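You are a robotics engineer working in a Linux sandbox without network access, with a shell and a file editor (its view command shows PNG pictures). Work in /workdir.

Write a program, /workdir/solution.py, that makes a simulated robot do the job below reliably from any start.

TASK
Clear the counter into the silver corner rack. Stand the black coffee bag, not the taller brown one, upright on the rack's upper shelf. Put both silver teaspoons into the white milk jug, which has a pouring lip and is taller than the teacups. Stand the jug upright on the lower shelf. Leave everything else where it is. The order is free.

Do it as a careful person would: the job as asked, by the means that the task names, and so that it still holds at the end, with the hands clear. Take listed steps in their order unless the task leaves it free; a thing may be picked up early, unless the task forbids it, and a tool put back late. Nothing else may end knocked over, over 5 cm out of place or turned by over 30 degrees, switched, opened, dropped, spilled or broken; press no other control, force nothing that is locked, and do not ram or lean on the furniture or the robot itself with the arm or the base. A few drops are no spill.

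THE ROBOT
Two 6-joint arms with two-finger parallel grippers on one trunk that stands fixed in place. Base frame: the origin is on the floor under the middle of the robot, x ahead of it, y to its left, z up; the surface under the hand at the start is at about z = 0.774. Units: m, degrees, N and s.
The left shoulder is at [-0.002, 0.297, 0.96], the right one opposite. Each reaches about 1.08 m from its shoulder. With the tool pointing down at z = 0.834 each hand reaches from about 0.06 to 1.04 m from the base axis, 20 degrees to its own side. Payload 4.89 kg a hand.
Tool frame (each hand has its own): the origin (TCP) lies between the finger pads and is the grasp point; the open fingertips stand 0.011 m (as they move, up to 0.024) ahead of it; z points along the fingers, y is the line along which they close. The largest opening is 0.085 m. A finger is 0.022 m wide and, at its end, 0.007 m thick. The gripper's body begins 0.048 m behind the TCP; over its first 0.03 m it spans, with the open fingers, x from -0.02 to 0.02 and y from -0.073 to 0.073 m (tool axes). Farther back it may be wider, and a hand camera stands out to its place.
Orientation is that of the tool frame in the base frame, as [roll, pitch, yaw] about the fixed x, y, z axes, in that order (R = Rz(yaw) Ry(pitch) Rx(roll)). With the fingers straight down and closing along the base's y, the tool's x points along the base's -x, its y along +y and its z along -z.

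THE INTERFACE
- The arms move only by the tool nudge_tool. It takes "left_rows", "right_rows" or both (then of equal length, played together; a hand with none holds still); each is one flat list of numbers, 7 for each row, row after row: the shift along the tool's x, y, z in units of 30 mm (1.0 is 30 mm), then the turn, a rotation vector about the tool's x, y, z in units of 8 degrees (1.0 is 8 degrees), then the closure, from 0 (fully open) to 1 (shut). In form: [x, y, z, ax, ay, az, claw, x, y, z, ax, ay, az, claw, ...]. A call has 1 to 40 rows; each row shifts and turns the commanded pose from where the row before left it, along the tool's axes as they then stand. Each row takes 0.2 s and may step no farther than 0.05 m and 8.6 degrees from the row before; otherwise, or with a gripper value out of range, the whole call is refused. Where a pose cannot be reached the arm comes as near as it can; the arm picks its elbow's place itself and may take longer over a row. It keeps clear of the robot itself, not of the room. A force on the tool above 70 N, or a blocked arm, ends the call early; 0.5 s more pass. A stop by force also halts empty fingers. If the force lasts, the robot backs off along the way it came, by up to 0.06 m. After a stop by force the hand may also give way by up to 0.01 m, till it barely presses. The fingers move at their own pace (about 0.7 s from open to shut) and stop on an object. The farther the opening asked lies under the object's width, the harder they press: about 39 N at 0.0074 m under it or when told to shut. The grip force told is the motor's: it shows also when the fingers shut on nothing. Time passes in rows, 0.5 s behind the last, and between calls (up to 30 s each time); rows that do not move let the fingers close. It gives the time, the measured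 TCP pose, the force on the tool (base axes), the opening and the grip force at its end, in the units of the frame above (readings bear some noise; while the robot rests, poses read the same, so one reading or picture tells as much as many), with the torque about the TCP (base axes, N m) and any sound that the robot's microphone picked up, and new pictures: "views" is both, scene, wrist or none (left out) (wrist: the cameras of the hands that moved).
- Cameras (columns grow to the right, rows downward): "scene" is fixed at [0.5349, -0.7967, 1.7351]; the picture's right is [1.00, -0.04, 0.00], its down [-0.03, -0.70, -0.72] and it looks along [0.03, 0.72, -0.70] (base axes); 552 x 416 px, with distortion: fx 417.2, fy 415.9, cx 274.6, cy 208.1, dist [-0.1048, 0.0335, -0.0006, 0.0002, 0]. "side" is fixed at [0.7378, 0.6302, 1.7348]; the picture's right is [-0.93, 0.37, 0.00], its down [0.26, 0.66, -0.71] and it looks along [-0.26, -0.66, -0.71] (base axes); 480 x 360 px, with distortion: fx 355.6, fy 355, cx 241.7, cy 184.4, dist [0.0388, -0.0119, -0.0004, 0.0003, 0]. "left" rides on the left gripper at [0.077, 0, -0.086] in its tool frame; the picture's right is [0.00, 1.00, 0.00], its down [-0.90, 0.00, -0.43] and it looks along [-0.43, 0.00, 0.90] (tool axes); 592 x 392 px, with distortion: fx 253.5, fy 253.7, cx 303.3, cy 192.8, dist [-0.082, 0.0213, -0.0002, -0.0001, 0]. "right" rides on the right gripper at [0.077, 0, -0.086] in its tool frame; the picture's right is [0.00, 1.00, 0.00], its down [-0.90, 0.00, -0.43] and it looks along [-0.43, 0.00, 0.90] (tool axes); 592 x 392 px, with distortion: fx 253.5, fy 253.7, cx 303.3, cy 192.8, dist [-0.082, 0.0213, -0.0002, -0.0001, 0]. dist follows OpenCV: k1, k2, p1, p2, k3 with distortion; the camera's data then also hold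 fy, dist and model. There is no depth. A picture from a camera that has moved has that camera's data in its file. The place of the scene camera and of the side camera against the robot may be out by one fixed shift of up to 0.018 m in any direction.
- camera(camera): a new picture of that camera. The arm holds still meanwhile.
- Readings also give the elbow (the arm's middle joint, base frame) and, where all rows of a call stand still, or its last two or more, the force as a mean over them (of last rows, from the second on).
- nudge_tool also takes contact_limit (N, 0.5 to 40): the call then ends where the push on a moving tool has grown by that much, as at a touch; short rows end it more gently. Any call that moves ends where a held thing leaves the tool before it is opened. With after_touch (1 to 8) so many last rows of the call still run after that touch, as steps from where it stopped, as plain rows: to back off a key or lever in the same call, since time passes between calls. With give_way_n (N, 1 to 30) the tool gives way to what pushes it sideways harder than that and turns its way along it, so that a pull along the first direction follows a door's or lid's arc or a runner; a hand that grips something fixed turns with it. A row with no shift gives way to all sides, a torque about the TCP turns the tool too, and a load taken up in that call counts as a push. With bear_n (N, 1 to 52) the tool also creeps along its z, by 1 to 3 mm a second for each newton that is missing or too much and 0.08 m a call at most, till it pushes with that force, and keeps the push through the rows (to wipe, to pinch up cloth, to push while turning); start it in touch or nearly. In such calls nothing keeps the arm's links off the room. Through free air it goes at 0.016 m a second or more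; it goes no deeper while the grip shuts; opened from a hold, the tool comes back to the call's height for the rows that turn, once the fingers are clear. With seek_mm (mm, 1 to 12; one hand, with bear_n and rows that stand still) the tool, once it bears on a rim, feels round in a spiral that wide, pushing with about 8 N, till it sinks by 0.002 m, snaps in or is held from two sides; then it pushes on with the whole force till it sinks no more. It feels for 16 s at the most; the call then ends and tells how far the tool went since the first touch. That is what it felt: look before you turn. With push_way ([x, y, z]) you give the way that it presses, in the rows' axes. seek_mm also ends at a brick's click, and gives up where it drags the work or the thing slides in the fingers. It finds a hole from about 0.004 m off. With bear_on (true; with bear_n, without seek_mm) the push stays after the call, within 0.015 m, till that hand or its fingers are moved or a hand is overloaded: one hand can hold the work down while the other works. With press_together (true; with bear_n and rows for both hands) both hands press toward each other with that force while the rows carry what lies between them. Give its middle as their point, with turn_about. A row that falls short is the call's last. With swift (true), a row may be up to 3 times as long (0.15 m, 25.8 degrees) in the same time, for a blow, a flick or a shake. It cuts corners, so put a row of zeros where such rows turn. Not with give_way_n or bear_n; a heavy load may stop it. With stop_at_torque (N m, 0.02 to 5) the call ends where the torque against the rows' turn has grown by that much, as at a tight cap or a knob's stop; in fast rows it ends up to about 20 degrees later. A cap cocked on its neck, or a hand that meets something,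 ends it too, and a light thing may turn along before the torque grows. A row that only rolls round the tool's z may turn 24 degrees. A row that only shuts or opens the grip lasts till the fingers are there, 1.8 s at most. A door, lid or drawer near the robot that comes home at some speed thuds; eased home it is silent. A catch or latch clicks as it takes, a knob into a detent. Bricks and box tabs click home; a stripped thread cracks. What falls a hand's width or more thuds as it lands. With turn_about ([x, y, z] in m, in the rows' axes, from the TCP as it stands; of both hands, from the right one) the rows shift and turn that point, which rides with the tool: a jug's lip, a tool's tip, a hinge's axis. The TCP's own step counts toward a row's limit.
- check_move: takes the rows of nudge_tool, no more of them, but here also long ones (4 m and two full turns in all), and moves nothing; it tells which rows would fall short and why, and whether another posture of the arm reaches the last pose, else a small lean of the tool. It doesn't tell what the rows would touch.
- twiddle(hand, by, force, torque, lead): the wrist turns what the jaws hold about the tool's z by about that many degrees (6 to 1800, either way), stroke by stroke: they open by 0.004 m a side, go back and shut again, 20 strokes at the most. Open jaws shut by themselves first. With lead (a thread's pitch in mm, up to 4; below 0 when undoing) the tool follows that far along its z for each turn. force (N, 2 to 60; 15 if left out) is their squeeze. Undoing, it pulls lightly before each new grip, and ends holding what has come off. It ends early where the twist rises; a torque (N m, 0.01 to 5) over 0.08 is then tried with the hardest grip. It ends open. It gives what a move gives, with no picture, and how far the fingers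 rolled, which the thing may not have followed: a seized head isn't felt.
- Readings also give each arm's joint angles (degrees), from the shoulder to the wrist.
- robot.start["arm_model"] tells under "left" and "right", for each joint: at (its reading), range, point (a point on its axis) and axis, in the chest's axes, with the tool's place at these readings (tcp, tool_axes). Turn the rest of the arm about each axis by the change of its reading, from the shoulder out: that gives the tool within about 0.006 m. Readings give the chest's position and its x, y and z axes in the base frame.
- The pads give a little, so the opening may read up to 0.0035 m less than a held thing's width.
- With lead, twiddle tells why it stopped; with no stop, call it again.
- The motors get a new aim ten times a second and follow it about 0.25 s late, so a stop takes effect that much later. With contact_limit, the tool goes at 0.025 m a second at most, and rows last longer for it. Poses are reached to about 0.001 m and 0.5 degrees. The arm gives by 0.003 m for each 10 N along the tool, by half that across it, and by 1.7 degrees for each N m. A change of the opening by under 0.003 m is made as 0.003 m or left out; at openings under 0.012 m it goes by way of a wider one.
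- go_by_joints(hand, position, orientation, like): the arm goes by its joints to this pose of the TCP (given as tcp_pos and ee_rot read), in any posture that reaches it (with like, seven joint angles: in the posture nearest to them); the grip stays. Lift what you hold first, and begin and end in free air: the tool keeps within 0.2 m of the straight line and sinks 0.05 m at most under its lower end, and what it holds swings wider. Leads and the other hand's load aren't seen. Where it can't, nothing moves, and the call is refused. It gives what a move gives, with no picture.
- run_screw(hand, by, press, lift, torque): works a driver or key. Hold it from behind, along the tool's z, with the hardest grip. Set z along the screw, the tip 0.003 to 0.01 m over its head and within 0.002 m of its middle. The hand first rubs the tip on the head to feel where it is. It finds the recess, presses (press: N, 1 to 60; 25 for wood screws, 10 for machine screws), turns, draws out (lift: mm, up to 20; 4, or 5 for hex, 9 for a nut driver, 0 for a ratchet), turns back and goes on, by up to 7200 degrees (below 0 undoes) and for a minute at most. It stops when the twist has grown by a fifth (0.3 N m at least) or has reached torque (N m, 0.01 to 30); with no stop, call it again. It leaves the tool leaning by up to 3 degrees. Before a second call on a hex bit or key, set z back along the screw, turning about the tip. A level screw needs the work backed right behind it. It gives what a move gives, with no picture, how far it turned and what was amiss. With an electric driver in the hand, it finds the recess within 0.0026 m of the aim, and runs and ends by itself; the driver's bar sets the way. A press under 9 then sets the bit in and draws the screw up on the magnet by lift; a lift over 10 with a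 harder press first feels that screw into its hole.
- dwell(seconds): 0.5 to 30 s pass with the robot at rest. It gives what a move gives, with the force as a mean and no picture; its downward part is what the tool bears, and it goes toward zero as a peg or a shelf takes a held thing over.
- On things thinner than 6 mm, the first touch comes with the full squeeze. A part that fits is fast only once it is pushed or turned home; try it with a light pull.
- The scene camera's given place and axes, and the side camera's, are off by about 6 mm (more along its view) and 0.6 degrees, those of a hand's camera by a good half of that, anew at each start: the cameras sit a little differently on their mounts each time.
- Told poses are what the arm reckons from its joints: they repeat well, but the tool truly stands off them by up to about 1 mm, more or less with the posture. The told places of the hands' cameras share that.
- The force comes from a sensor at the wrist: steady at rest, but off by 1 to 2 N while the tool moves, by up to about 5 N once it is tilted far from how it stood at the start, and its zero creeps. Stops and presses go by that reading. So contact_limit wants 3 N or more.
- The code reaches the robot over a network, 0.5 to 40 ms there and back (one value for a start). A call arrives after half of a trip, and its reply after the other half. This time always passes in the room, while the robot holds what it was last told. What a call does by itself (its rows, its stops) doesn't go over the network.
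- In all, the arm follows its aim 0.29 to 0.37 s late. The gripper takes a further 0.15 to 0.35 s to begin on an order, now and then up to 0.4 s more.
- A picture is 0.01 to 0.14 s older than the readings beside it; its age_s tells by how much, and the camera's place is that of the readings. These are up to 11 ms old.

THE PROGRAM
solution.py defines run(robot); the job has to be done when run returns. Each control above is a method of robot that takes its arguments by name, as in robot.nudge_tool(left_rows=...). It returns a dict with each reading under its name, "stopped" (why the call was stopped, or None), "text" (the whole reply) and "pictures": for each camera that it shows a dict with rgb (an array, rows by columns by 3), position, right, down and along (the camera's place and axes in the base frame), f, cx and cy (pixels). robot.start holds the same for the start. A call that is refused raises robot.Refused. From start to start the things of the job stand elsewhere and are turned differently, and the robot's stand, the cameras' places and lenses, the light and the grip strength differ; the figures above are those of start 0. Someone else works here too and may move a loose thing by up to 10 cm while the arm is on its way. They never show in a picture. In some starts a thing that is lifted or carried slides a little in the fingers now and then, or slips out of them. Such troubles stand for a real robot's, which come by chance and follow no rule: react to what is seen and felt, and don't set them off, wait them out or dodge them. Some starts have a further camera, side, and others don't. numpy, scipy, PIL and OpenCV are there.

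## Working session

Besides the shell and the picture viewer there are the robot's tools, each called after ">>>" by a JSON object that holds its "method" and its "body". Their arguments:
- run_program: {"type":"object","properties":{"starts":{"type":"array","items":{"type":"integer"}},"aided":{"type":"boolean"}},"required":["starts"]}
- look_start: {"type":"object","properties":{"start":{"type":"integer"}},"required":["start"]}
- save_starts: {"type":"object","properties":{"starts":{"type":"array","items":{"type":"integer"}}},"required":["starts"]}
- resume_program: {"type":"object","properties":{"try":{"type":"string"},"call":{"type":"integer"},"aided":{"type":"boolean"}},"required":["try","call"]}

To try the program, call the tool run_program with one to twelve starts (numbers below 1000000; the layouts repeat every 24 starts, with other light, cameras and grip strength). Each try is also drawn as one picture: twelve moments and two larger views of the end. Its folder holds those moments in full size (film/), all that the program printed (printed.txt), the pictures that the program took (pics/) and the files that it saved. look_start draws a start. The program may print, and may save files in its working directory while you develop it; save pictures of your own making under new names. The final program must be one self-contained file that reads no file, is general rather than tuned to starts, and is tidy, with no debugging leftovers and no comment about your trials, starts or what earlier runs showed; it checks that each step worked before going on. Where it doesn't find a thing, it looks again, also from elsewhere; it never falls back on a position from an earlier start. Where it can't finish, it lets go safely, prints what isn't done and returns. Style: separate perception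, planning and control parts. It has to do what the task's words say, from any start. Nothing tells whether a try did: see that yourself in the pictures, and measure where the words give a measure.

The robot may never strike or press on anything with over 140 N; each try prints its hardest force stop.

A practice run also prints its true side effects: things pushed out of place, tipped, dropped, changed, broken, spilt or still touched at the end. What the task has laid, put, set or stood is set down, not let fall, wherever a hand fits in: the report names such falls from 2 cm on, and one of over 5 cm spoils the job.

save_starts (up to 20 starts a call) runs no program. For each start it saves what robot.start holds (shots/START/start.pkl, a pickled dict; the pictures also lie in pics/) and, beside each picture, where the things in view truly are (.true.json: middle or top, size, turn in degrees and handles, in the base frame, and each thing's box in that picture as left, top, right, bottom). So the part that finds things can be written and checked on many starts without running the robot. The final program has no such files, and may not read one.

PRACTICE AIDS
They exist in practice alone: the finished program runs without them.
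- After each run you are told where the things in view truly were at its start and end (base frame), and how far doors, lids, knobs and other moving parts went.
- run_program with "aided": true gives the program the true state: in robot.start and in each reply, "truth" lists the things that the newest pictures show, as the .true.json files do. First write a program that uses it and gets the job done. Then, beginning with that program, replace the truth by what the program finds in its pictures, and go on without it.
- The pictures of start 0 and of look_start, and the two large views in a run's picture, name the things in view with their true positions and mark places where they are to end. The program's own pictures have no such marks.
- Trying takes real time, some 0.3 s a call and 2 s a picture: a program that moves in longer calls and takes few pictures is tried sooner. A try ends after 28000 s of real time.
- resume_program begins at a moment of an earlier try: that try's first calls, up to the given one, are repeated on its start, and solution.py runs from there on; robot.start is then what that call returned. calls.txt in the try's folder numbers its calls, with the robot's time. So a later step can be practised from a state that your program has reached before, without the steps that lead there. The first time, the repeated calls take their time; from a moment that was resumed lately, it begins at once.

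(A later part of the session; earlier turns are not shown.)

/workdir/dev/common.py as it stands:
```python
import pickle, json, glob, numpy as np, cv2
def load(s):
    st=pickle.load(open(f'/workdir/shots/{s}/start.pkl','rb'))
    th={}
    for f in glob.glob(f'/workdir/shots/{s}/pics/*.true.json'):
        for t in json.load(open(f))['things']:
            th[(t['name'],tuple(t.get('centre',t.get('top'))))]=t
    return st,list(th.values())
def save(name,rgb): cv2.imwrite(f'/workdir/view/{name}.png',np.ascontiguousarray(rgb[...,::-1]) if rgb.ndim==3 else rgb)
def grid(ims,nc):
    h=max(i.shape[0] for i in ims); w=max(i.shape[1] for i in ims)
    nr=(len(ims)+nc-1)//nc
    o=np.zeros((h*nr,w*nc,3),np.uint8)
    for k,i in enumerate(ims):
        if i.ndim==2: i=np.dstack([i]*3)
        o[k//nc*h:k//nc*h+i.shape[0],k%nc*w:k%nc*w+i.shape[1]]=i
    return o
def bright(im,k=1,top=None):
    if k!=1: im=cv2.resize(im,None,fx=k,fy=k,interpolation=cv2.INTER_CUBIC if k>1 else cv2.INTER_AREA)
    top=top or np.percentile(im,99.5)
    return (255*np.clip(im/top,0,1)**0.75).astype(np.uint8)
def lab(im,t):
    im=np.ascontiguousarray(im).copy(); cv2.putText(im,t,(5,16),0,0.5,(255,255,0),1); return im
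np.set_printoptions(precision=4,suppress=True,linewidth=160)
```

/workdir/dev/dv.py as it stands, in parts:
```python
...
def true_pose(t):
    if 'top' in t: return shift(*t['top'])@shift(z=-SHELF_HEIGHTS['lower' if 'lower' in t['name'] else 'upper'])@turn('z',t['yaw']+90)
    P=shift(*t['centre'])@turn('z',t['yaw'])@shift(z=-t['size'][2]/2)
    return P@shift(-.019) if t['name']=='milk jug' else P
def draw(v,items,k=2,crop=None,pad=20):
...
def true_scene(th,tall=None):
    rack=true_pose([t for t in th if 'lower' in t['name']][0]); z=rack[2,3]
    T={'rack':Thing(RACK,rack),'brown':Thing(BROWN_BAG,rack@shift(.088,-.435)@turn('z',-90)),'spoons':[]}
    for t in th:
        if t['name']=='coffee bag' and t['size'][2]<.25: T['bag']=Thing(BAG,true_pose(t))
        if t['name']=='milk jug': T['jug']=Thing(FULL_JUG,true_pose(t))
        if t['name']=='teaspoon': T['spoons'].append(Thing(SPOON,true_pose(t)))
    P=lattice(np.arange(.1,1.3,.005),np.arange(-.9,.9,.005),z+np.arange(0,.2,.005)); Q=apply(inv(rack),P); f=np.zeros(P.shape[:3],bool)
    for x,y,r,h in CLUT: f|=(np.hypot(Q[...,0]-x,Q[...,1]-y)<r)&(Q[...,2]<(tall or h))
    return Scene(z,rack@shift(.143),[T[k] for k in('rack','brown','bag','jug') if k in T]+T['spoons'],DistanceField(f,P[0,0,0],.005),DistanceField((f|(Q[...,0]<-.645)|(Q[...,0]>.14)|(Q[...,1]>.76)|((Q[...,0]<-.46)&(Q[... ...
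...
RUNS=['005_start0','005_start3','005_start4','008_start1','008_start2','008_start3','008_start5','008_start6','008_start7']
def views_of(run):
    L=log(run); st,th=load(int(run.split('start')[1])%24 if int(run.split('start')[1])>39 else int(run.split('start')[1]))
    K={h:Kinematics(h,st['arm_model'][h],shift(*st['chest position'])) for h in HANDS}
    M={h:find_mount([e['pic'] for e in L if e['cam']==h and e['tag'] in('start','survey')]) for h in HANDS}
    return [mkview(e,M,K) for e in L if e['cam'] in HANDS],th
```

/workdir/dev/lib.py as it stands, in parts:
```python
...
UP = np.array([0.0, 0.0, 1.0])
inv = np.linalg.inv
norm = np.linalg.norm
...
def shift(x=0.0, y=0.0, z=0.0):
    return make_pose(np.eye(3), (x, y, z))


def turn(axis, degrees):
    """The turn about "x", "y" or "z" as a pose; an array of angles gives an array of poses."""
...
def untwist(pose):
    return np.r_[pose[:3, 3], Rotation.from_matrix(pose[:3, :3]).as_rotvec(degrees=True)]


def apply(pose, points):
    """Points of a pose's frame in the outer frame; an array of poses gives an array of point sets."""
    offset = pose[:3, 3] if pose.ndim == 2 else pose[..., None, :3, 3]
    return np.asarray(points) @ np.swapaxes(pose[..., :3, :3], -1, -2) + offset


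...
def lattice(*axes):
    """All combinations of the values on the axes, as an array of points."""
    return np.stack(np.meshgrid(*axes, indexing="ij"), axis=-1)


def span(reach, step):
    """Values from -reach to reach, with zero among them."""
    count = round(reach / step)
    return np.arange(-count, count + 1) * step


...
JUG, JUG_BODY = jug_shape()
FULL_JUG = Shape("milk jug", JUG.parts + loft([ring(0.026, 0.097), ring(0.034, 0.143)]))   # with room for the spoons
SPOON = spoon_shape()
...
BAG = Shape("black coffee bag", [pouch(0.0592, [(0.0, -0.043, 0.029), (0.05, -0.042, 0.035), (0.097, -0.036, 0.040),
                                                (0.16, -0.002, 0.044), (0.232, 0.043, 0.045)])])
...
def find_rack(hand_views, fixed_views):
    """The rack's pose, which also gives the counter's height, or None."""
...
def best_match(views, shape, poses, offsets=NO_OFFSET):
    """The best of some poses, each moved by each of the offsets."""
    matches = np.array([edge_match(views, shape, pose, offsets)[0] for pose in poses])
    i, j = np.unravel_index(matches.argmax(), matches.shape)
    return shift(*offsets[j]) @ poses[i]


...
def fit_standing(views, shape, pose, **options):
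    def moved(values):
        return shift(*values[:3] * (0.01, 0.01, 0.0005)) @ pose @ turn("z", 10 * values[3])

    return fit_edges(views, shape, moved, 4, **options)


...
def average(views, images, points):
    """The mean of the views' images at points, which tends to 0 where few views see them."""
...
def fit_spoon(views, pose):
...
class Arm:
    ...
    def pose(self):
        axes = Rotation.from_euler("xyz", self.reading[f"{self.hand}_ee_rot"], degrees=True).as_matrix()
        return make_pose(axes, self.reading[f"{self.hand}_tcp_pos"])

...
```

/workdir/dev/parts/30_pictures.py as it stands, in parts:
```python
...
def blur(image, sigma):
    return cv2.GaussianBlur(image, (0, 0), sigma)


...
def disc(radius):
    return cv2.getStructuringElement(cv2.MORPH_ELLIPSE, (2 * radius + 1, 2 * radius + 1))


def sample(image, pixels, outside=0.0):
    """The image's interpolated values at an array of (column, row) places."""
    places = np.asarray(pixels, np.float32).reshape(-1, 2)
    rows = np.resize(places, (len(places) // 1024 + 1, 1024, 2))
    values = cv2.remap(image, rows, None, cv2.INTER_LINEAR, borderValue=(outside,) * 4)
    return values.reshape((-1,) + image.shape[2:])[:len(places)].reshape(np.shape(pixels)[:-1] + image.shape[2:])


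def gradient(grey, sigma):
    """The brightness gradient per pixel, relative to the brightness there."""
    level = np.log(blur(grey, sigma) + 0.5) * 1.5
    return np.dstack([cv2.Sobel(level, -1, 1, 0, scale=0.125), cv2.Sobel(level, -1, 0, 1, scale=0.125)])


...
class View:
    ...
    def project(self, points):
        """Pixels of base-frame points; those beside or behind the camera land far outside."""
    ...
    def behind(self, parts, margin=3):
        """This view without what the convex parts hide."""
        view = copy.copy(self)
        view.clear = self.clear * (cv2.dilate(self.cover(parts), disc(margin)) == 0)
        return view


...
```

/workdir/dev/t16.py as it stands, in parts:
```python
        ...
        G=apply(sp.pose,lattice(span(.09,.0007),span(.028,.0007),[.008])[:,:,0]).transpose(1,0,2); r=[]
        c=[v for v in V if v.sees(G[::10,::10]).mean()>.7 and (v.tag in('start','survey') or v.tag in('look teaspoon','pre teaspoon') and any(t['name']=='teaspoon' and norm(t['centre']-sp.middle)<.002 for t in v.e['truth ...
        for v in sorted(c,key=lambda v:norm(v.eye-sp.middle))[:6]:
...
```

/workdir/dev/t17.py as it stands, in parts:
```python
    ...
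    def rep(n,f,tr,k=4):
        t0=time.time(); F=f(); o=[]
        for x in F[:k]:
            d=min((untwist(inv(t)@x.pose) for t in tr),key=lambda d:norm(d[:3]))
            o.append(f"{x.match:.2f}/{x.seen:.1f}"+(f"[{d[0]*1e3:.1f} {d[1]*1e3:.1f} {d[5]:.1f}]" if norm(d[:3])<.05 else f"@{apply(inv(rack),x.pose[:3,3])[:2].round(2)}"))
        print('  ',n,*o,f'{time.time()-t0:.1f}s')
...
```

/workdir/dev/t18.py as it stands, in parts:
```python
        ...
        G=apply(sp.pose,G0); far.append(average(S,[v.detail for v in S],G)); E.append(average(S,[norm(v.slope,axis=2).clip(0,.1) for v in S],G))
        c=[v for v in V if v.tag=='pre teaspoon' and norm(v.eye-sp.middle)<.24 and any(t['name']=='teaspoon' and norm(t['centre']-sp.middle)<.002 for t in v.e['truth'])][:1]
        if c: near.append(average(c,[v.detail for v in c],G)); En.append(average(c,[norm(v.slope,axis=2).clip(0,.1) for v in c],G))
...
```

```bash
cd /workdir/dev; export OMP_NUM_THREADS=1; cat > t19.py <<'E'
from dv import *
import sys,time
def e(P,Q):
    d=untwist(inv(P)@Q); return f"[{d[0]*1e3:.1f} {d[1]*1e3:.1f} {d[5]:.1f}]"
for run in (sys.argv[1:] or RUNS):
    V,th=views_of(run); S=[v for v in V if v.tag in('start','survey')]
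    sc,T=true_scene(th); rack=T['rack'].pose; o=[]
    for n in('bag','brown'):
        pts=apply(T[n].pose,lattice(span(.02,.01),span(.01,.01),np.arange(.03,.14,.02)).reshape(-1,3))
        c=np.median(average(S,[v.colour for v in S],pts),0); o.append(f'{n} {c.round(2)} {(c[0]-c[1])/c.mean():.2f}')
    print(run,*o); o=[]
    for v in [v for v in V if v.tag in('pre teaspoon','look teaspoon')][:6]:
        tr=[true_pose(t) for t in v.e['truth'] if t['name']=='teaspoon']
        if not tr: continue
        P=min(tr,key=lambda P:norm(P[:3,3]-v.eye)); f=fit_spoon([v],P@shift(.003,.002)@turn('z',2)); g=fit_standing([v],SPOON,f.pose); 
        h=fit_standing([v],SPOON,best_match([v],SPOON,f.pose@turn('z',span(2,1)),lattice(span(.008,.001),span(.002,.001),[0.]).reshape(-1,3)@f.pose[:3,:3].T),reaches=(2,2))
        print('     ',v.tag[:4],f'{f.match:.2f}',e(P,f.pose),f'{g.match:.2f}',e(P,g.pose),f'{h.match:.2f}',e(P,h.pose))
E
python3 t19.py
```

```text
005_start0 bag [0.16 0.16 0.15] -0.03 brown [0.26 0.21 0.2 ] 0.24
      pre  0.76 [1.9 -0.2 0.1] 0.62 [0.6 0.1 0.6] 0.65 [3.4 0.7 1.3]
      pre  0.76 [2.3 -1.4 -0.4] 0.63 [1.7 -0.8 0.3] 0.65 [2.9 -0.6 0.6]
      pre  0.77 [1.1 0.0 -0.4] 0.60 [1.0 0.2 0.0] 0.65 [3.9 0.8 0.7]
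      pre  0.77 [1.9 -0.6 0.1] 0.61 [0.8 -0.3 0.4] 0.66 [4.2 0.2 1.0]
      pre  0.00 [-10.5 -1.6 -2.1] 0.00 [-10.5 -1.6 -2.1] 0.00 [-18.6 -3.3 -4.1]
      pre  0.77 [-2.9 -0.3 -0.4] 0.63 [-1.1 -0.0 -0.1] 0.66 [0.9 -0.2 -0.2]
005_start3 bag [0.13 0.13 0.12] -0.01 brown [0.28 0.23 0.22] 0.22
      pre  0.74 [-2.9 -0.1 -1.6] 0.59 [-1.1 0.2 -0.4] 0.59 [-0.5 0.1 -0.4]
      pre  0.73 [1.1 0.4 0.3] 0.62 [0.2 0.3 0.2] 0.62 [-0.7 0.4 0.2]
      pre  0.75 [0.3 -0.5 0.3] 0.63 [-0.3 -0.4 0.5] 0.63 [-0.6 -0.5 0.7]
      pre  0.74 [-0.5 0.3 -0.4] 0.63 [-0.1 0.4 0.3] 0.63 [0.2 0.3 0.4]
      pre  0.73 [0.3 -0.1 -0.4] 0.63 [-0.1 -0.6 -0.6] 0.63 [0.4 -0.5 -0.5]
005_start4 bag [0.14 0.15 0.16] -0.08 brown [0.27 0.21 0.21] 0.23
      pre  0.73 [-5.7 -0.7 1.5] 0.59 [-3.7 -0.2 1.0] 0.63 [-1.8 -0.2 1.0]
      pre  0.68 [-1.8 0.8 0.3] 0.62 [-1.4 0.5 0.5] 0.60 [-1.0 0.6 0.4]
      pre  0.72 [-0.9 0.5 -0.4] 0.63 [-1.2 0.7 -0.8] 0.62 [-1.4 0.6 -0.5]
      pre  0.68 [-0.2 0.9 0.8] 0.53 [-0.1 0.7 0.6] 0.55 [1.2 0.8 0.7]
      pre  0.69 [-2.1 0.5 0.8] 0.62 [-1.4 0.4 0.1] 0.64 [-0.4 0.5 -0.1]
008_start1 bag [0.24 0.24 0.23] -0.02 brown [0.29 0.22 0.21] 0.29
      look 0.75 [-3.7 -0.6 2.0] 0.60 [-1.9 -0.2 1.3] 0.68 [2.0 -0.2 1.1]
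      pre  0.70 [-2.9 -0.8 1.3] 0.56 [-1.7 -0.2 0.5] 0.61 [2.0 -0.3 0.4]
      pre  0.68 [-6.2 0.7 -1.1] 0.52 [-6.0 0.7 -1.0] 0.58 [-2.9 0.7 -0.5]
      pre  0.67 [-4.9 0.1 0.8] 0.53 [-4.3 0.2 -0.1] 0.59 [2.9 0.1 -0.2]
      pre  0.74 [-1.7 -0.5 -0.4] 0.62 [-1.8 -0.2 0.2] 0.61 [1.6 -0.6 -0.9]
      pre  0.72 [-0.9 -1.1 0.3] 0.60 [-0.2 -0.4 1.4] 0.61 [1.0 -0.3 1.4]
008_start2 bag [0.22 0.23 0.22] -0.05 brown [0.12 0.12 0.11] -0.01
      look 0.75 [-3.0 0.9 -1.6] 0.58 [-1.4 0.4 -1.7] 0.59 [0.3 0.0 -2.2]
      pre  0.69 [-1.7 -0.5 -1.6] 0.50 [-1.0 -0.2 -0.6] 0.55 [1.5 -0.5 -0.6]
      look 0.71 [-2.2 1.1 -0.4] 0.49 [-1.2 0.1 -0.4] 0.51 [1.2 0.0 -0.3]
      pre  0.73 [-0.9 -0.7 -0.9] 0.61 [-0.6 -0.7 0.2] 0.61 [-0.3 -0.7 0.2]
008_start3 bag [0.13 0.13 0.12] 0.01 brown [0.28 0.23 0.23] 0.23
      look 0.79 [-0.9 0.3 -1.6] 0.55 [-1.2 0.1 -1.5] 0.58 [2.0 0.1 -1.5]
      pre  0.71 [-2.9 -0.1 -2.1] 0.54 [-1.4 0.3 -0.6] 0.56 [1.6 0.6 -0.2]
      pre  0.73 [-1.7 -0.1 -1.1] 0.56 [-0.9 0.0 -0.3] 0.56 [-0.5 -0.0 -0.2]
      pre  0.74 [-1.7 -0.1 -1.6] 0.54 [-1.3 0.1 -0.5] 0.57 [1.8 0.0 -0.5]
      look 0.69 [1.1 -0.1 0.8] 0.55 [1.1 -0.4 -0.6] 0.57 [1.0 -0.9 -1.2]
      pre  0.74 [1.1 0.6 0.8] 0.62 [0.4 0.4 0.3] 0.64 [1.5 0.5 0.6]
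008_start5 bag [0.25 0.26 0.26] -0.05 brown [0.34 0.28 0.27] 0.20
      look 0.60 [0.3 -1.5 2.0] 0.40 [-0.5 -0.4 2.0] 0.41 [-0.3 -0.2 2.1]
      pre  0.72 [-0.9 -0.1 -0.9] 0.52 [-1.3 -0.2 -0.1] 0.52 [2.4 -0.2 0.1]
      pre  0.65 [-1.7 0.3 -1.1] 0.53 [-0.7 -0.2 -0.1] 0.53 [1.9 -0.5 -0.3]
      look 0.72 [-3.7 -0.3 -0.4] 0.62 [-2.5 0.4 0.6] 0.63 [0.0 0.4 0.5]
      pre  0.72 [-2.9 0.3 -1.6] 0.59 [-1.8 0.6 -0.2] 0.59 [-1.7 0.5 -0.2]
008_start6 bag [0.11 0.11 0.1 ] -0.04 brown [0.26 0.2  0.19] 0.24
      look 0.75 [0.7 0.3 0.3] 0.53 [1.0 -0.3 -0.3] 0.50 [2.3 0.2 1.0]
      pre  0.65 [-0.9 -1.1 0.3] 0.46 [-0.1 -1.1 0.9] 0.46 [0.1 -1.1 0.8]
      look 0.58 [-0.9 -1.5 0.8] 0.44 [-2.0 -0.6 1.6] 0.44 [-3.1 -0.1 2.0]
      pre  0.71 [-2.1 -0.1 -1.6] 0.59 [-1.3 -0.5 -0.4] 0.59 [-1.3 -0.4 -0.5]
008_start7 bag [0.13 0.13 0.12] -0.03 brown [0.25 0.2  0.2 ] 0.25
      look 0.03 [14.9 4.0 3.7] 0.00 [14.9 4.0 3.7] 0.00 [7.1 1.5 1.7]
      pre  0.72 [-2.1 0.4 2.0] 0.56 [-0.6 0.7 0.7] 0.60 [1.9 0.5 0.3]
      look 0.14 [16.5 4.6 -2.1] 0.00 [16.5 4.6 -2.1] 0.00 [8.5 2.9 -4.1]
      pre  0.70 [-2.1 -0.7 0.3] 0.53 [-1.6 -0.4 0.7] 0.57 [1.6 -0.5 0.5]
```

```bash
cd /workdir/dev; export OMP_NUM_THREADS=1; cat > t20.py <<'E'
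from dv import *
import sys,time
ims=[]
for run in (sys.argv[1:] or RUNS[:1]+RUNS[2:]):
    V,th=views_of(run); S=[v for v in V if v.tag in('start','survey')]
    sc,T=true_scene(th); rack=find_rack(S,[])
    parts=[apply(t.pose,p) for t in sc.things for p in (JUG if t.shape is FULL_JUG else t.shape).parts]
    S2=[v.behind(parts,7) for v in S]
    xs=np.arange(.1,.3,.001)
    line=average(S2,[v.texture[...,0] for v in S],apply(rack,lattice(xs,span(.8,.01),[0.])[:,:,0])).mean(1)
    G=apply(rack,lattice(xs[::2],span(.6,.004),np.arange(0.02,.4,.004)))
    hp=[v.texture[...,0]-blur(v.texture[...,0],3) for v in S]
    tot=sum(sample(h*v.clear,v.project(G)) for h,v in zip(hp,S2)); sq=sum(sample(h*v.clear,v.project(G))**2 for h,v in zip(hp,S2))
    sw=(tot**2-sq).mean((1,2))
    print(run,'wall',xs[line.argmin()].round(3),line.min().round(2),np.median(line).round(2),'sweep',xs[::2][sw.argmax()].round(3),(sw.max()/sw.std()).round(1))
    t0=time.time()
    P=lattice(np.arange(.15,1.3,.006),span(.85,.006),rack[2,3]+np.arange(0.003,.13,.006))
    tot=cnt=0
    for v in S2:
        px=v.project(P); c=sample(v.clear,px); tot=tot+c*(1-sample(v.plain,px)); cnt=cnt+c
    f=tot/(cnt+.5)>.78
    lb,n=ndimage.label(f); f=np.isin(lb,np.unique(lb[:,:,:3]))&f
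    H=(f*np.arange(1,f.shape[2]+1)).max(2)
    im=cv2.applyColorMap((H*11).astype(np.uint8),cv2.COLORMAP_JET)[...,::-1].copy(); im[H==0]=0; im[(cnt[:,:,0]<1)&(H==0)]=60
    for t in sc.things:
        for p in t.shape.parts: cv2.polylines(im,[cv2.convexHull(((apply(t.pose,p)[:,1::-1]-P[0,0,0,1::-1])/.006).round().astype(np.int32))],True,(255,255,255))
    ims.append(cv2.resize(im[::-1,::-1],None,fx=2,fy=2,interpolation=cv2.INTER_NEAREST)); print(time.time()-t0)
save('a',grid(ims[:6],3))
E
python3 t20.py
```

```text
005_start0 wall 0.16 -0.31 -0.01 sweep 0.1 3.1
0.6317050457000732
005_start4 wall 0.143 -0.33 0.04 sweep 0.134 3.0
0.7418956756591797
008_start1 wall 0.142 -0.28 -0.03 sweep 0.1 3.0
0.6083970069885254
008_start2 wall 0.144 -0.37 -0.02 sweep 0.134 2.7
0.7137343883514404
008_start3 wall 0.141 -0.28 -0.01 sweep 0.1 2.8
0.6146245002746582
008_start5 wall 0.159 -0.26 0.01 sweep 0.1 2.9
0.6142923831939697
008_start6 wall 0.161 -0.34 0.01 sweep 0.1 2.7
0.4954962730407715
008_start7 wall 0.144 -0.34 -0.01 sweep 0.136 3.1
0.4814455509185791
```

View /workdir/view/a.png

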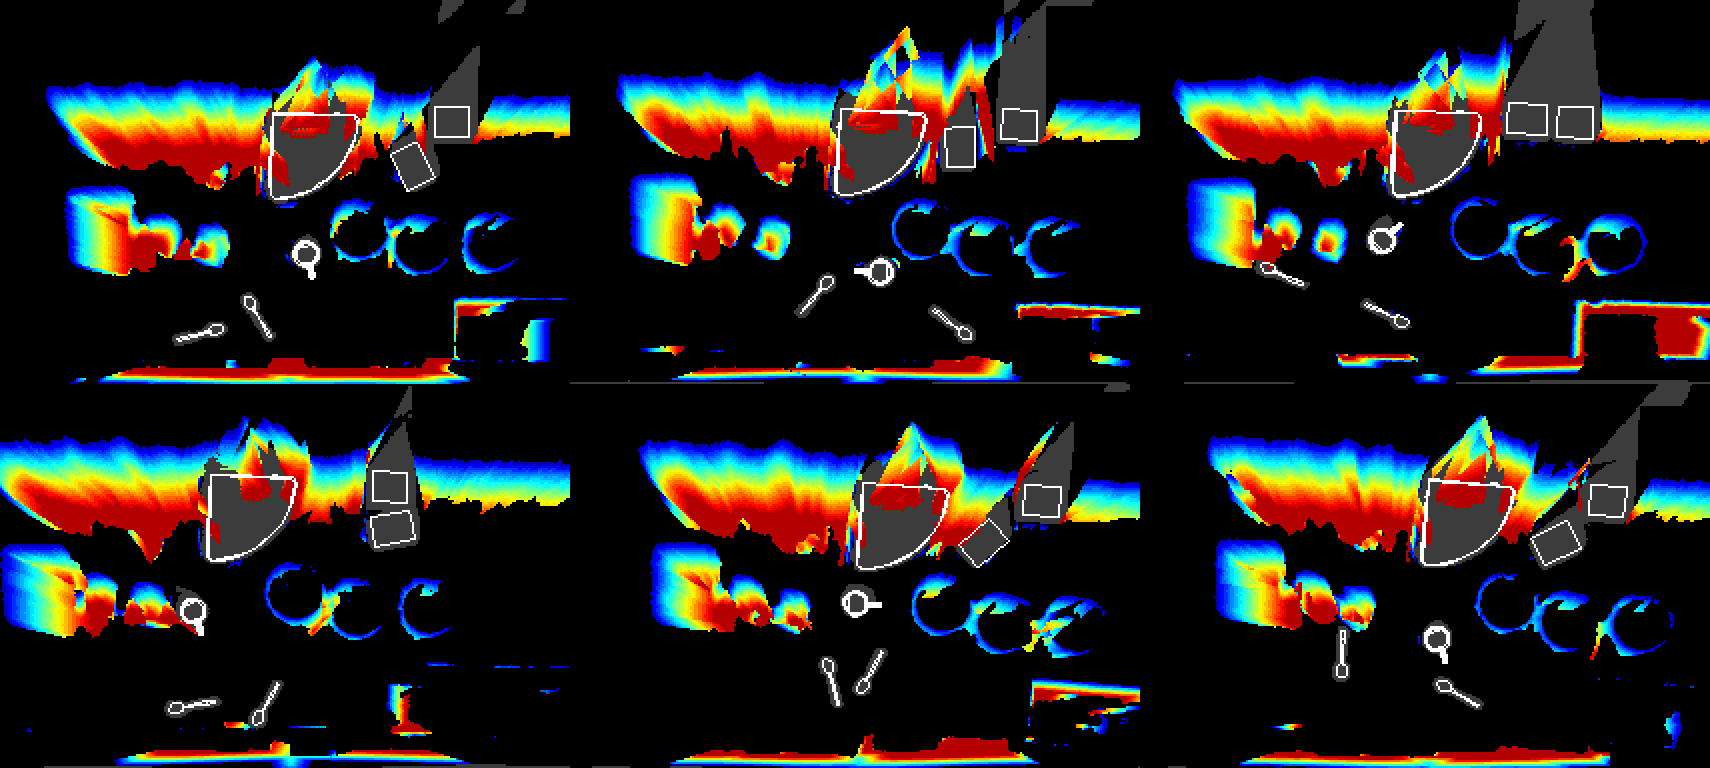

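```bash
cd /workdir/dev; export OMP_NUM_THREADS=1; cat > t20.py <<'E'
from dv import *
import sys,time
ims=[];W=[]
for run in (sys.argv[1:] or RUNS[:1]+RUNS[3:8]):
    V,th=views_of(run); S=[v for v in V if v.tag in('start','survey')]
    sc,T=true_scene(th); rack=find_rack(S,[])
    parts=[apply(t.pose,p) for t in sc.things for p in (JUG if t.shape is FULL_JUG else t.shape).parts]
    S2=[v.behind(parts,7) for v in S]
    xs=np.arange(.07,.25,.002)
    w=average(S2,[v.texture[...,0] for v in S],apply(rack,lattice(xs,span(1.2,.002),[0.])[:,:,0])); w=(128+127*w).astype(np.uint8); w[37,::20]=255; W.append(w)
    t0=time.time(); step=.004
    A=lattice(np.arange(.15,1.2,step),span(.85,step),[rack[2,3]])[:,:,0]; zs=np.arange(0,.12,.006); C=[]
    for z in zs:
        tot=cnt=0
        for v in S2:
            px=v.project(A+z*UP); c=cv2.erode(sample(v.clear,px),disc(1))[...,None]; g=gradient(sample(v.grey,px),.5)
            tot=tot+c*g/np.sqrt((g*g).sum(-1,keepdims=True)+.03**2); cnt=cnt+c
        C.append(norm(tot/(cnt+1.5),axis=-1))
    C=np.stack(C,-1); f=(C>.62)&(C>=ndimage.maximum_filter(C,(1,1,9))); lb,n=ndimage.label(f,np.ones((3,3,3))); f&=np.bincount(lb.ravel())[lb]>12
    H=(f*np.arange(1,f.shape[2]+1)).max(2)
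    im=cv2.applyColorMap((H*11).astype(np.uint8),cv2.COLORMAP_JET)[...,::-1].copy(); im[H==0]=0
    for t in sc.things:
        for p in t.shape.parts: cv2.polylines(im,[cv2.convexHull(((apply(t.pose,p)[:,1::-1]-A[0,0,1::-1])/step).round().astype(np.int32))],True,(255,255,255))
    ims.append(cv2.resize(im[::-1,::-1],None,fx=1.4,fy=1.4,interpolation=cv2.INTER_NEAREST)); print(time.time()-t0)
save('a',grid([grid(ims[:6],3),grid(W,1)],1)[:1300])
E
python3 t20.py
```

```text
1.450425386428833
1.6198174953460693
1.5407588481903076
1.6100585460662842
1.4753315448760986
1.663952350616455
```

View /workdir/view/a.png

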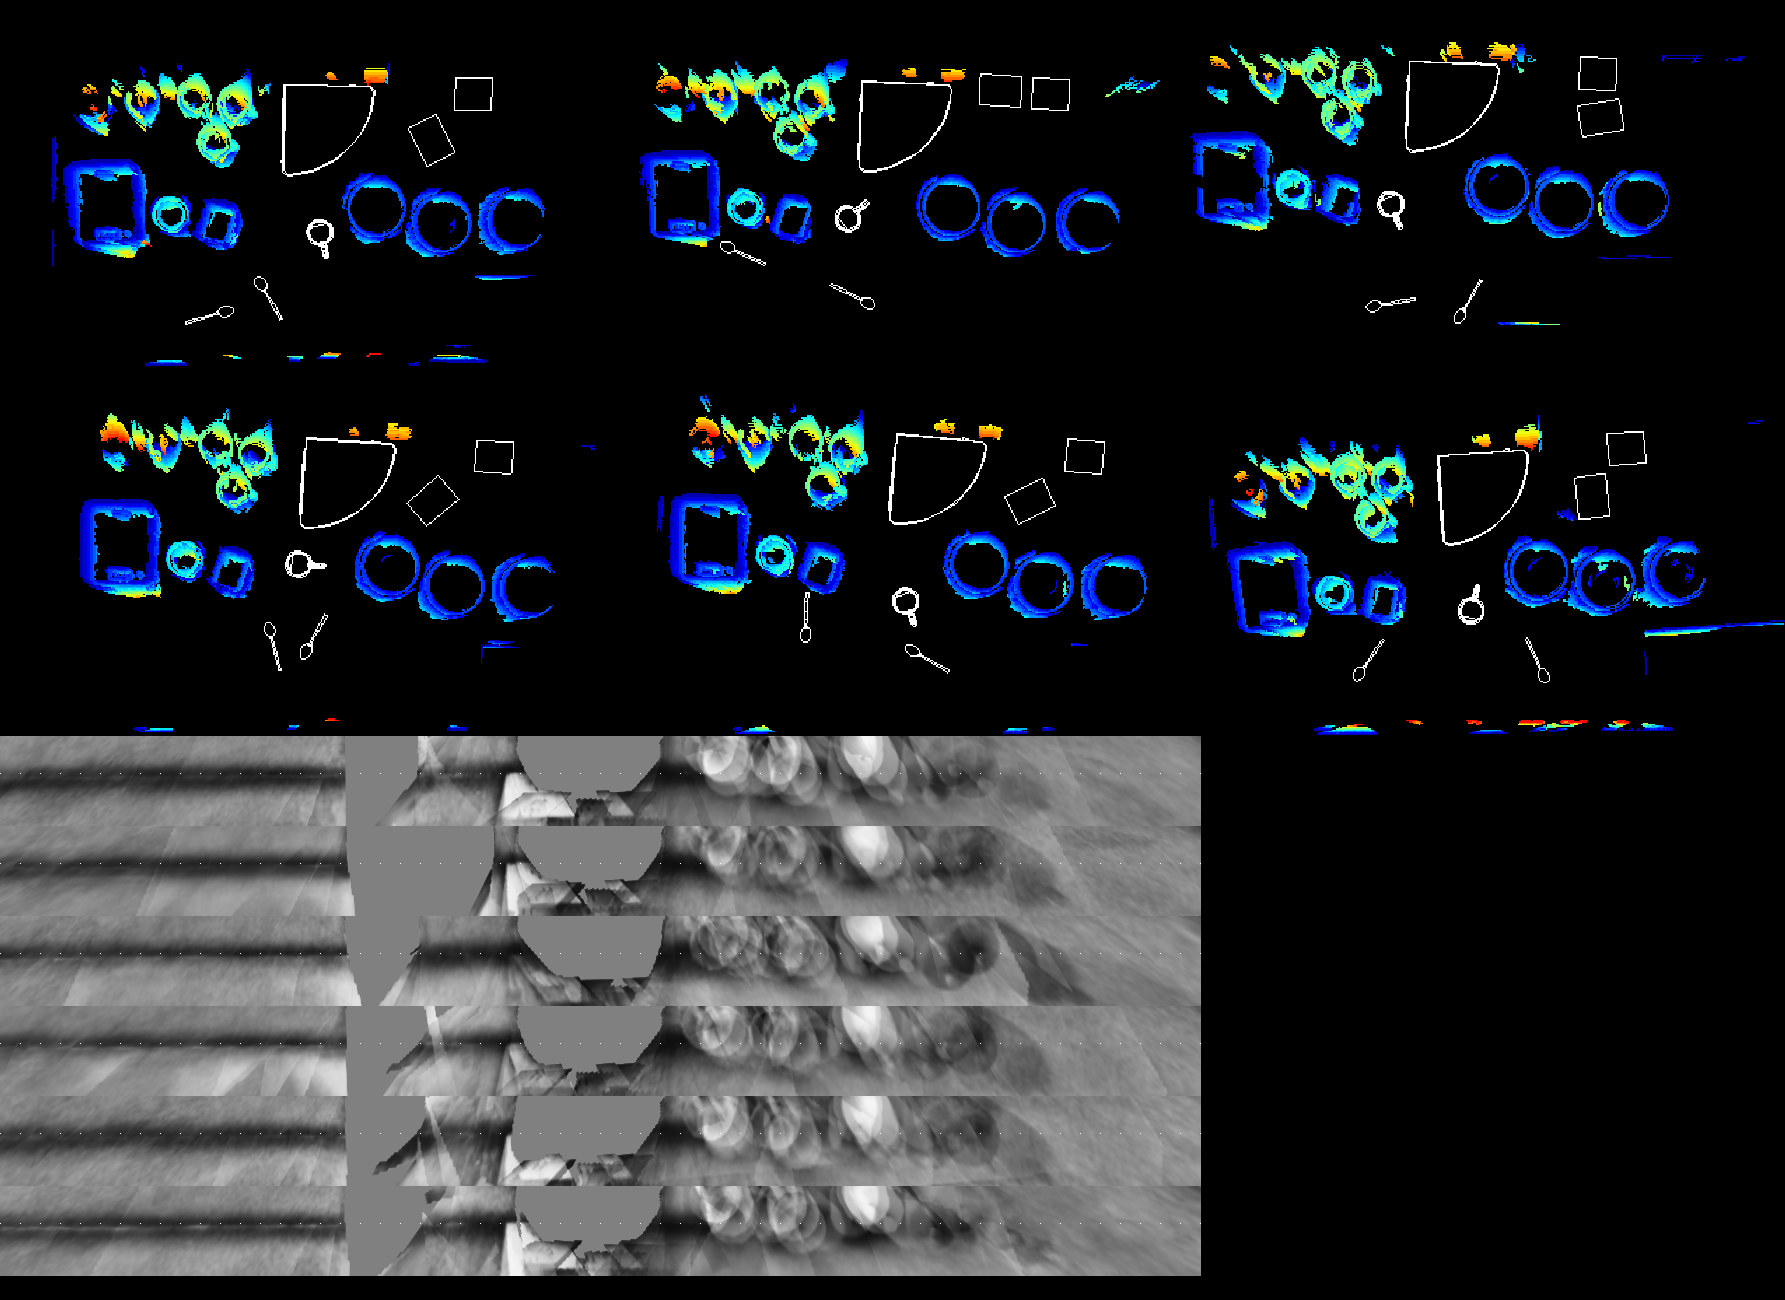

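```bash
cd /workdir/dev; export OMP_NUM_THREADS=1
cat > t21.py <<'E'
from dv import *
ims=[]
for run in RUNS[1:]:
    V,th=views_of(run); o=[]
    for v in V:
        if 'milk jug' in v.tag:
            t=[t for t in v.e['truth'] if t['name']=='milk jug']
            if not t: o.append(v.tag[:4]+' -'); continue
            P=true_pose(t[0]); f=fit_standing([v],JUG,P@shift(.001,.001)); d=untwist(inv(P)@f.pose)
            o.append(f"{v.tag[:4]} {f.match:.2f}/{f.seen:.1f}[{d[0]*1e3:.0f} {d[1]*1e3:.0f} {d[5]:.0f}]")
            if v.tag[:4] in('look','pre ','carr','left'): ims.append(lab(draw(v,[(JUG,f.pose,(255,0,0))],2,290,60),v.tag[:4]))
    print(run,*o)
save('a',grid(ims[:24],6))
E
python3 t21.py
```

```text
005_start3 pre  0.39/1.0[2 -1 -0] shut 0.36/0.6[2 -1 3] lift 0.54/0.6[2 -0 0] carr 0.45/0.6[1 0 -0] down 0.13/0.6[1 -0 3] left 0.33/1.0[-2 1 -1]
005_start4 pre  0.22/1.0[-2 2 -1] shut 0.33/0.6[2 -0 1] lift 0.33/0.6[2 -1 2] carr 0.35/0.6[3 -1 1] down 0.34/0.6[2 -0 1] left 0.09/0.8[1 -1 1]
008_start1 look 0.43/1.0[2 1 -1] pre  0.40/1.0[1 -0 0] lift 0.43/0.6[2 2 -0] carr 0.44/0.6[1 0 -3] left 0.40/1.0[2 2 -0]
008_start2 look 0.47/1.0[1 1 -1] pre  0.54/1.0[1 0 1] lift 0.37/0.8[1 1 -0] carr 0.38/0.8[1 1 0] left 0.50/1.0[1 0 0] pre  0.43/1.0[1 0 0] lift 0.44/0.6[2 -1 1] carr 0.35/0.6[1 1 2] left 0.27/1.0[0 0 -0]
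008_start3 look 0.44/1.0[2 0 -0] pre  0.39/1.0[2 -0 -1] lift 0.53/0.6[2 -0 -0] carr 0.26/0.6[2 0 -2] left 0.37/1.0[-1 2 -0]
008_start5 look 0.36/1.0[2 0 2] pre  0.45/1.0[3 1 -0] lift 0.50/0.5[2 1 -2] carr 0.34/0.6[1 0 1] left 0.34/1.0[-1 -1 1]
008_start6 look 0.53/1.0[-1 2 -2] pre  0.45/1.0[1 0 -0] lift 0.32/0.7[1 1 -1]
008_start7 look 0.57/1.0[1 -0 -0] pre  0.47/1.0[0 1 -1] lift 0.50/0.6[1 -1 -1] carr 0.25/0.6[1 0 6] left 0.33/1.0[0 1 -0]
```

View /workdir/view/a.png

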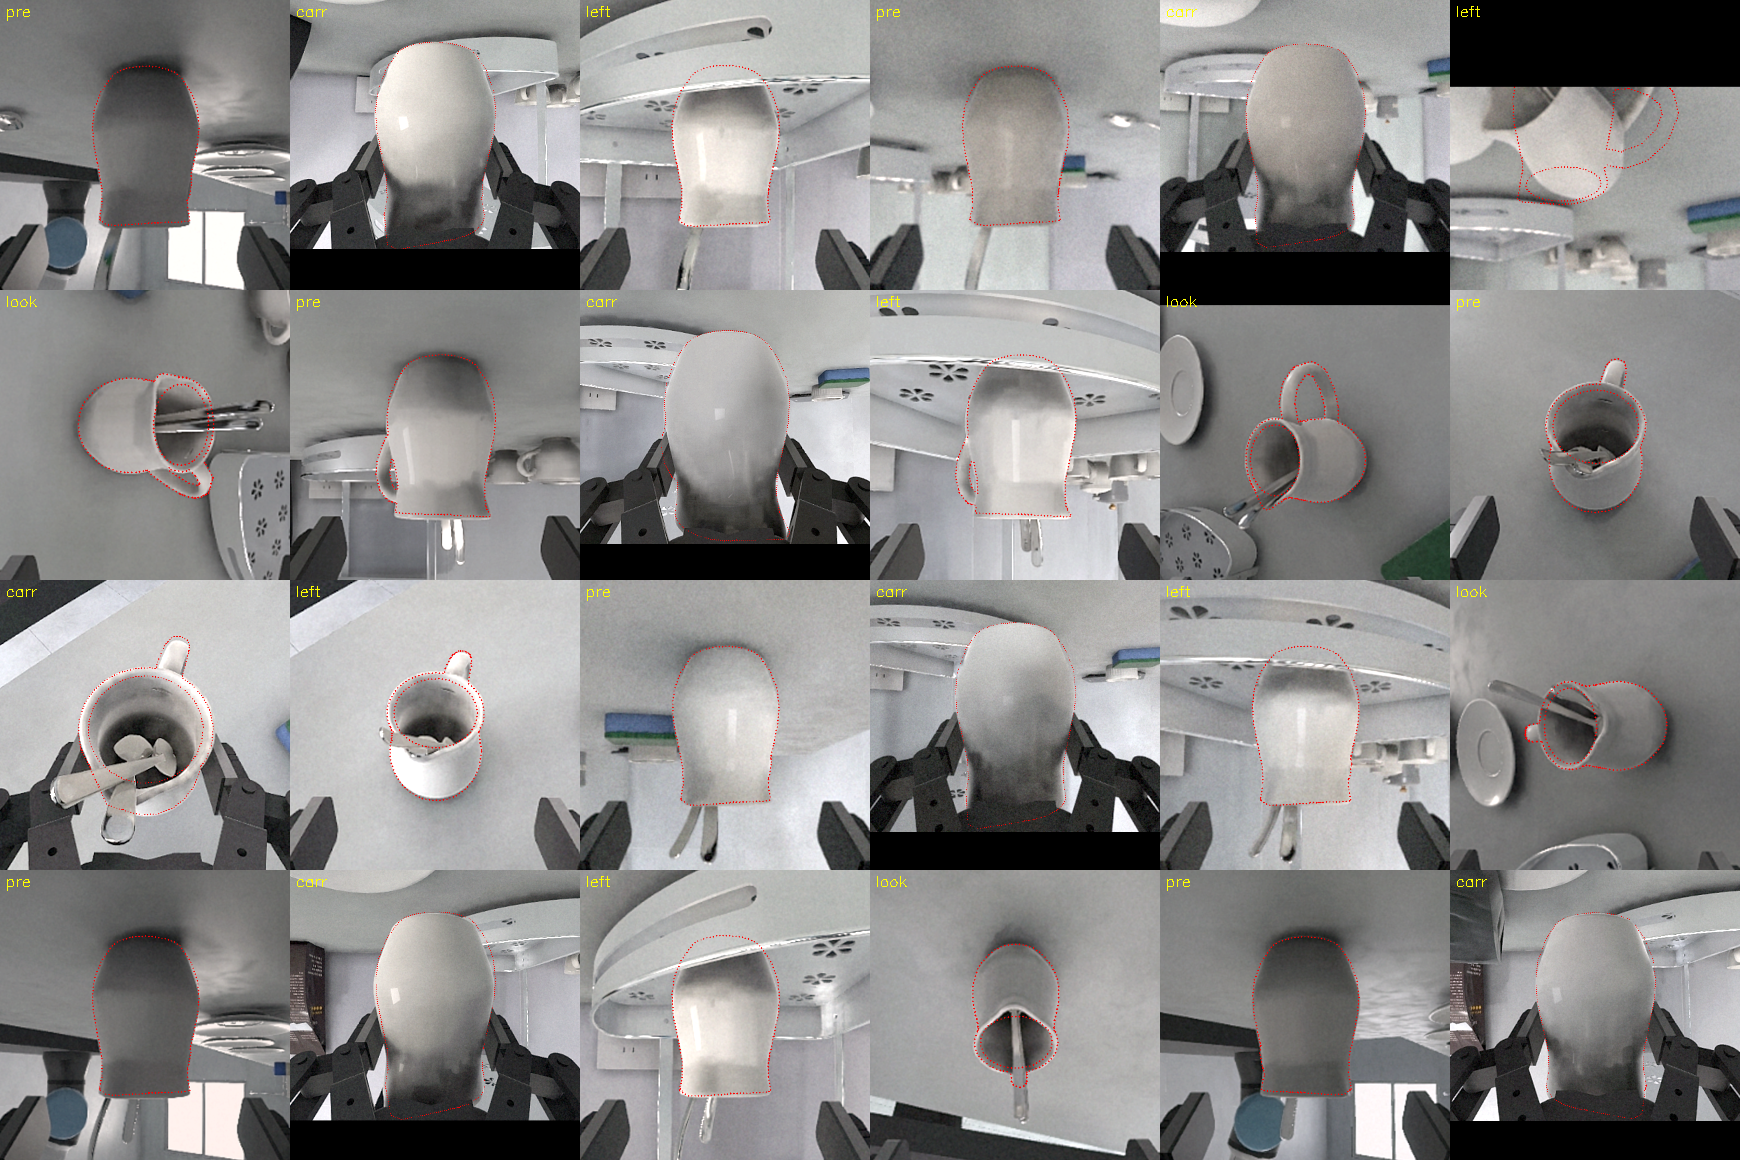

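```bash
cd /workdir/dev; export OMP_NUM_THREADS=1; cat parts/34_things.py | sed -n 1,95p; sed -n 1,85p parts/30_pictures.py
```

```text
# =============================================================================
# Perception: the things of the job
# =============================================================================

NO_OFFSET = np.zeros((1, 3))


@dataclass
class Fit:
    pose: np.ndarray
    match: float    # how well the outline lies on edges, up to 1
    seen: float     # how many whole outlines the views show together


def edge_match(views, shape, pose, offsets=NO_OFFSET):
    """The match and the seen amount of a shape's outline, for each of some small offsets from a pose."""
    match, seen = np.zeros((2, len(offsets)))
    for view in views:
        if view.sees(apply(pose, shape.skin[::3])).any():
            edges = outline(view, shape, pose)
            edges = edges[::len(edges.points) // 100 + 1]
            pixels = view.project(apply(pose, edges.points) + offsets[:, None])
            clear = sample(view.clear, pixels) > 0.99
            match += (clear * (sample(view.edges, pixels) * doubled(edges.normals)).sum(-1)).mean(1)
            seen += clear.mean(1)
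    return match / (seen + 0.1), seen


def best_match(views, shape, poses, offsets=NO_OFFSET):
    """The best of some poses, each moved by each of the offsets."""
    matches = np.array([edge_match(views, shape, pose, offsets)[0] for pose in poses])
    i, j = np.unravel_index(matches.argmax(), matches.shape)
    return shift(*offsets[j]) @ poses[i]


def fit_edges(views, shape, pose_of, freedoms, reaches=(4, 3, 2, 2), polarity=0):
    """Draw an outline onto the pictures' edges; pose_of takes as many values, each of a likely size of 1."""
    values = np.zeros(freedoms)
    views = [view for view in views if view.sees(apply(pose_of(values), shape.skin[::3])).any()]
    for reach in reaches:
        matrix, pull = np.eye(freedoms), -values
        for view in views:
            more = edge_equations(view, pose_of, values, outline(view, shape, pose_of(values)), polarity, reach)
            matrix, pull = matrix + 0.2 * more[0], pull + 0.2 * more[1]
        values = values + np.linalg.solve(matrix, pull)
    match, seen = edge_match(views, shape, pose_of(values))
    return Fit(pose_of(values), match[0], seen[0])


def fit_standing(views, shape, pose, **options):
    def moved(values):
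        return shift(*values[:3] * (0.01, 0.01, 0.0005)) @ pose @ turn("z", 10 * values[3])

    return fit_edges(views, shape, moved, 4, **options)


def level_offsets(reach, step):
    return lattice(span(reach, step), span(reach, step), [0.0]).reshape(-1, 3)


def average(views, images, points):
    """The mean of the views' images at points, which tends to 0 where few views see them."""
    total = count = 0
    for view, image in zip(views, images):
        pixels = view.project(points)
        clear = sample(view.clear, pixels).reshape(points.shape[:-1] + (1,) * (image.ndim - 2))
        total, count = total + clear * sample(image, pixels), count + clear
    return total / (count + 0.2)


def peaks(scores, places, count, apart):
    """The indices of the highest scores whose places are some way apart."""
    scores, places = scores.ravel().copy(), places.reshape(-1, 3)
    for _ in range(count):
        index = scores.argmax()
        if scores[index] <= 0:
            return
        yield index
        scores[norm(places - places[index], axis=1) < apart] = 0


def overlap(shape, pose, other):
    """Whether two poses of a shape cannot be those of two things."""
    return (shape.distance(apply(inv(pose) @ other, shape.skin)) < 0.005).mean() > 0.3


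def distinct(fits, shape):
    """The fits, best first, without those that lie on a better one."""
    kept = []
    for fit in sorted(fits, key=lambda fit: -fit.match):
        if not any(overlap(shape, other.pose, fit.pose) for other in kept):
            kept.append(fit)
    return kept


# =============================================================================
# Perception: pictures and outlines
# =============================================================================

def blur(image, sigma):
    return cv2.GaussianBlur(image, (0, 0), sigma)


def bell(x):
    return np.exp(-x * x)


def disc(radius):
    return cv2.getStructuringElement(cv2.MORPH_ELLIPSE, (2 * radius + 1, 2 * radius + 1))


def sample(image, pixels, outside=0.0):
    """The image's interpolated values at an array of (column, row) places."""
    places = np.asarray(pixels, np.float32).reshape(-1, 2)
    rows = np.resize(places, (len(places) // 1024 + 1, 1024, 2))
    values = cv2.remap(image, rows, None, cv2.INTER_LINEAR, borderValue=(outside,) * 4)
    return values.reshape((-1,) + image.shape[2:])[:len(places)].reshape(np.shape(pixels)[:-1] + image.shape[2:])


def gradient(grey, sigma):
    """The brightness gradient per pixel, relative to the brightness there."""
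    level = np.log(blur(grey, sigma) + 0.5) * 1.5
    return np.dstack([cv2.Sobel(level, -1, 1, 0, scale=0.125), cv2.Sobel(level, -1, 0, 1, scale=0.125)])


def doubled(vectors):
    x, y = vectors[..., 0], vectors[..., 1]
    return np.stack([x * x - y * y, 2 * x * y], axis=-1)


def told_pose(picture):
    axes = np.c_[picture["right"], picture["down"], picture["along"]]
    return make_pose(Rotation.from_matrix(axes).as_matrix(), picture["position"])


class View:
    """A picture with its camera's pose, and these maps of it:

    clear: 1 where nothing known hides what is looked for;
    colour, grey: relative to the counter and the walls;
    slope: the brightness gradient;
    edges: its direction as a doubled angle, of length 0 where it is smooth and 1 on a clear edge;
    texture: how much lighter it is than its surroundings (-1 to 1), and how busy (0 to 1);
    plain: 1 on wide, smooth and light surfaces.
    """

    def __init__(self, picture, pose):
        rgb = np.asarray(picture["rgb"], np.float32)
        self.pose = pose
        self.focal = np.array([picture["f"], picture.get("fy", picture["f"])])
        self.centre = np.array([picture["cx"], picture["cy"]]) - 0.5
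        self.distortion = np.asarray(picture.get("dist", np.zeros(5)), float)
        self.clear = np.ones(rgb.shape[:2], np.float32)
        grey = rgb.mean(2)
        low, high = np.percentile(grey[::4, ::4], (50, 85))
        self.colour = rgb / np.maximum(rgb[(grey >= low) & (grey <= high)].mean(0), 1.0)
        self.grey = self.colour.mean(2)
        self.slope = gradient(self.grey, 0.8)
        steepness = norm(self.slope, axis=2, keepdims=True)
        grain = np.median(steepness[self.grey > 0.7])
        self.edges = blur(doubled(self.slope) / (steepness ** 2 + (0.01 + 2 * grain) ** 2), 0.8)
        around = cv2.medianBlur(np.clip(self.grey * 150, 1, 255).astype(np.uint8), 61).astype(np.float32) / 150
        self.texture = np.dstack([np.tanh((blur(self.grey, 0.6) - around) / (0.1 + 0.1 * around)), np.minimum(steepness / 0.1, 1)])
        smooth = (norm(gradient(self.grey, 1.3), axis=2) < 0.006 + 1.2 * grain) & (blur(self.grey, 1.5) > 0.55)
        smooth = cv2.morphologyEx(smooth.astype(np.uint8), cv2.MORPH_OPEN, disc(3))
        _, labels, stats, _ = cv2.connectedComponentsWithStats(smooth, connectivity=4)
        self.plain = cv2.dilate(smooth * (stats[labels, cv2.CC_STAT_AREA] > 1200), disc(3)).astype(np.float32)

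    @property
    def eye(self):
        return self.pose[:3, 3]

    def project(self, points):
        """Pixels of base-frame points; those beside or behind the camera land far outside."""
        local = (points - self.eye) @ self.pose[:3, :3]
        depth = np.maximum(local[..., 2], 1e-3)
        x, y = local[..., 0] / depth, local[..., 1] / depth
        k1, k2, p1, p2, k3 = self.distortion
        r2 = np.minimum(x * x + y * y, 3.0)
```

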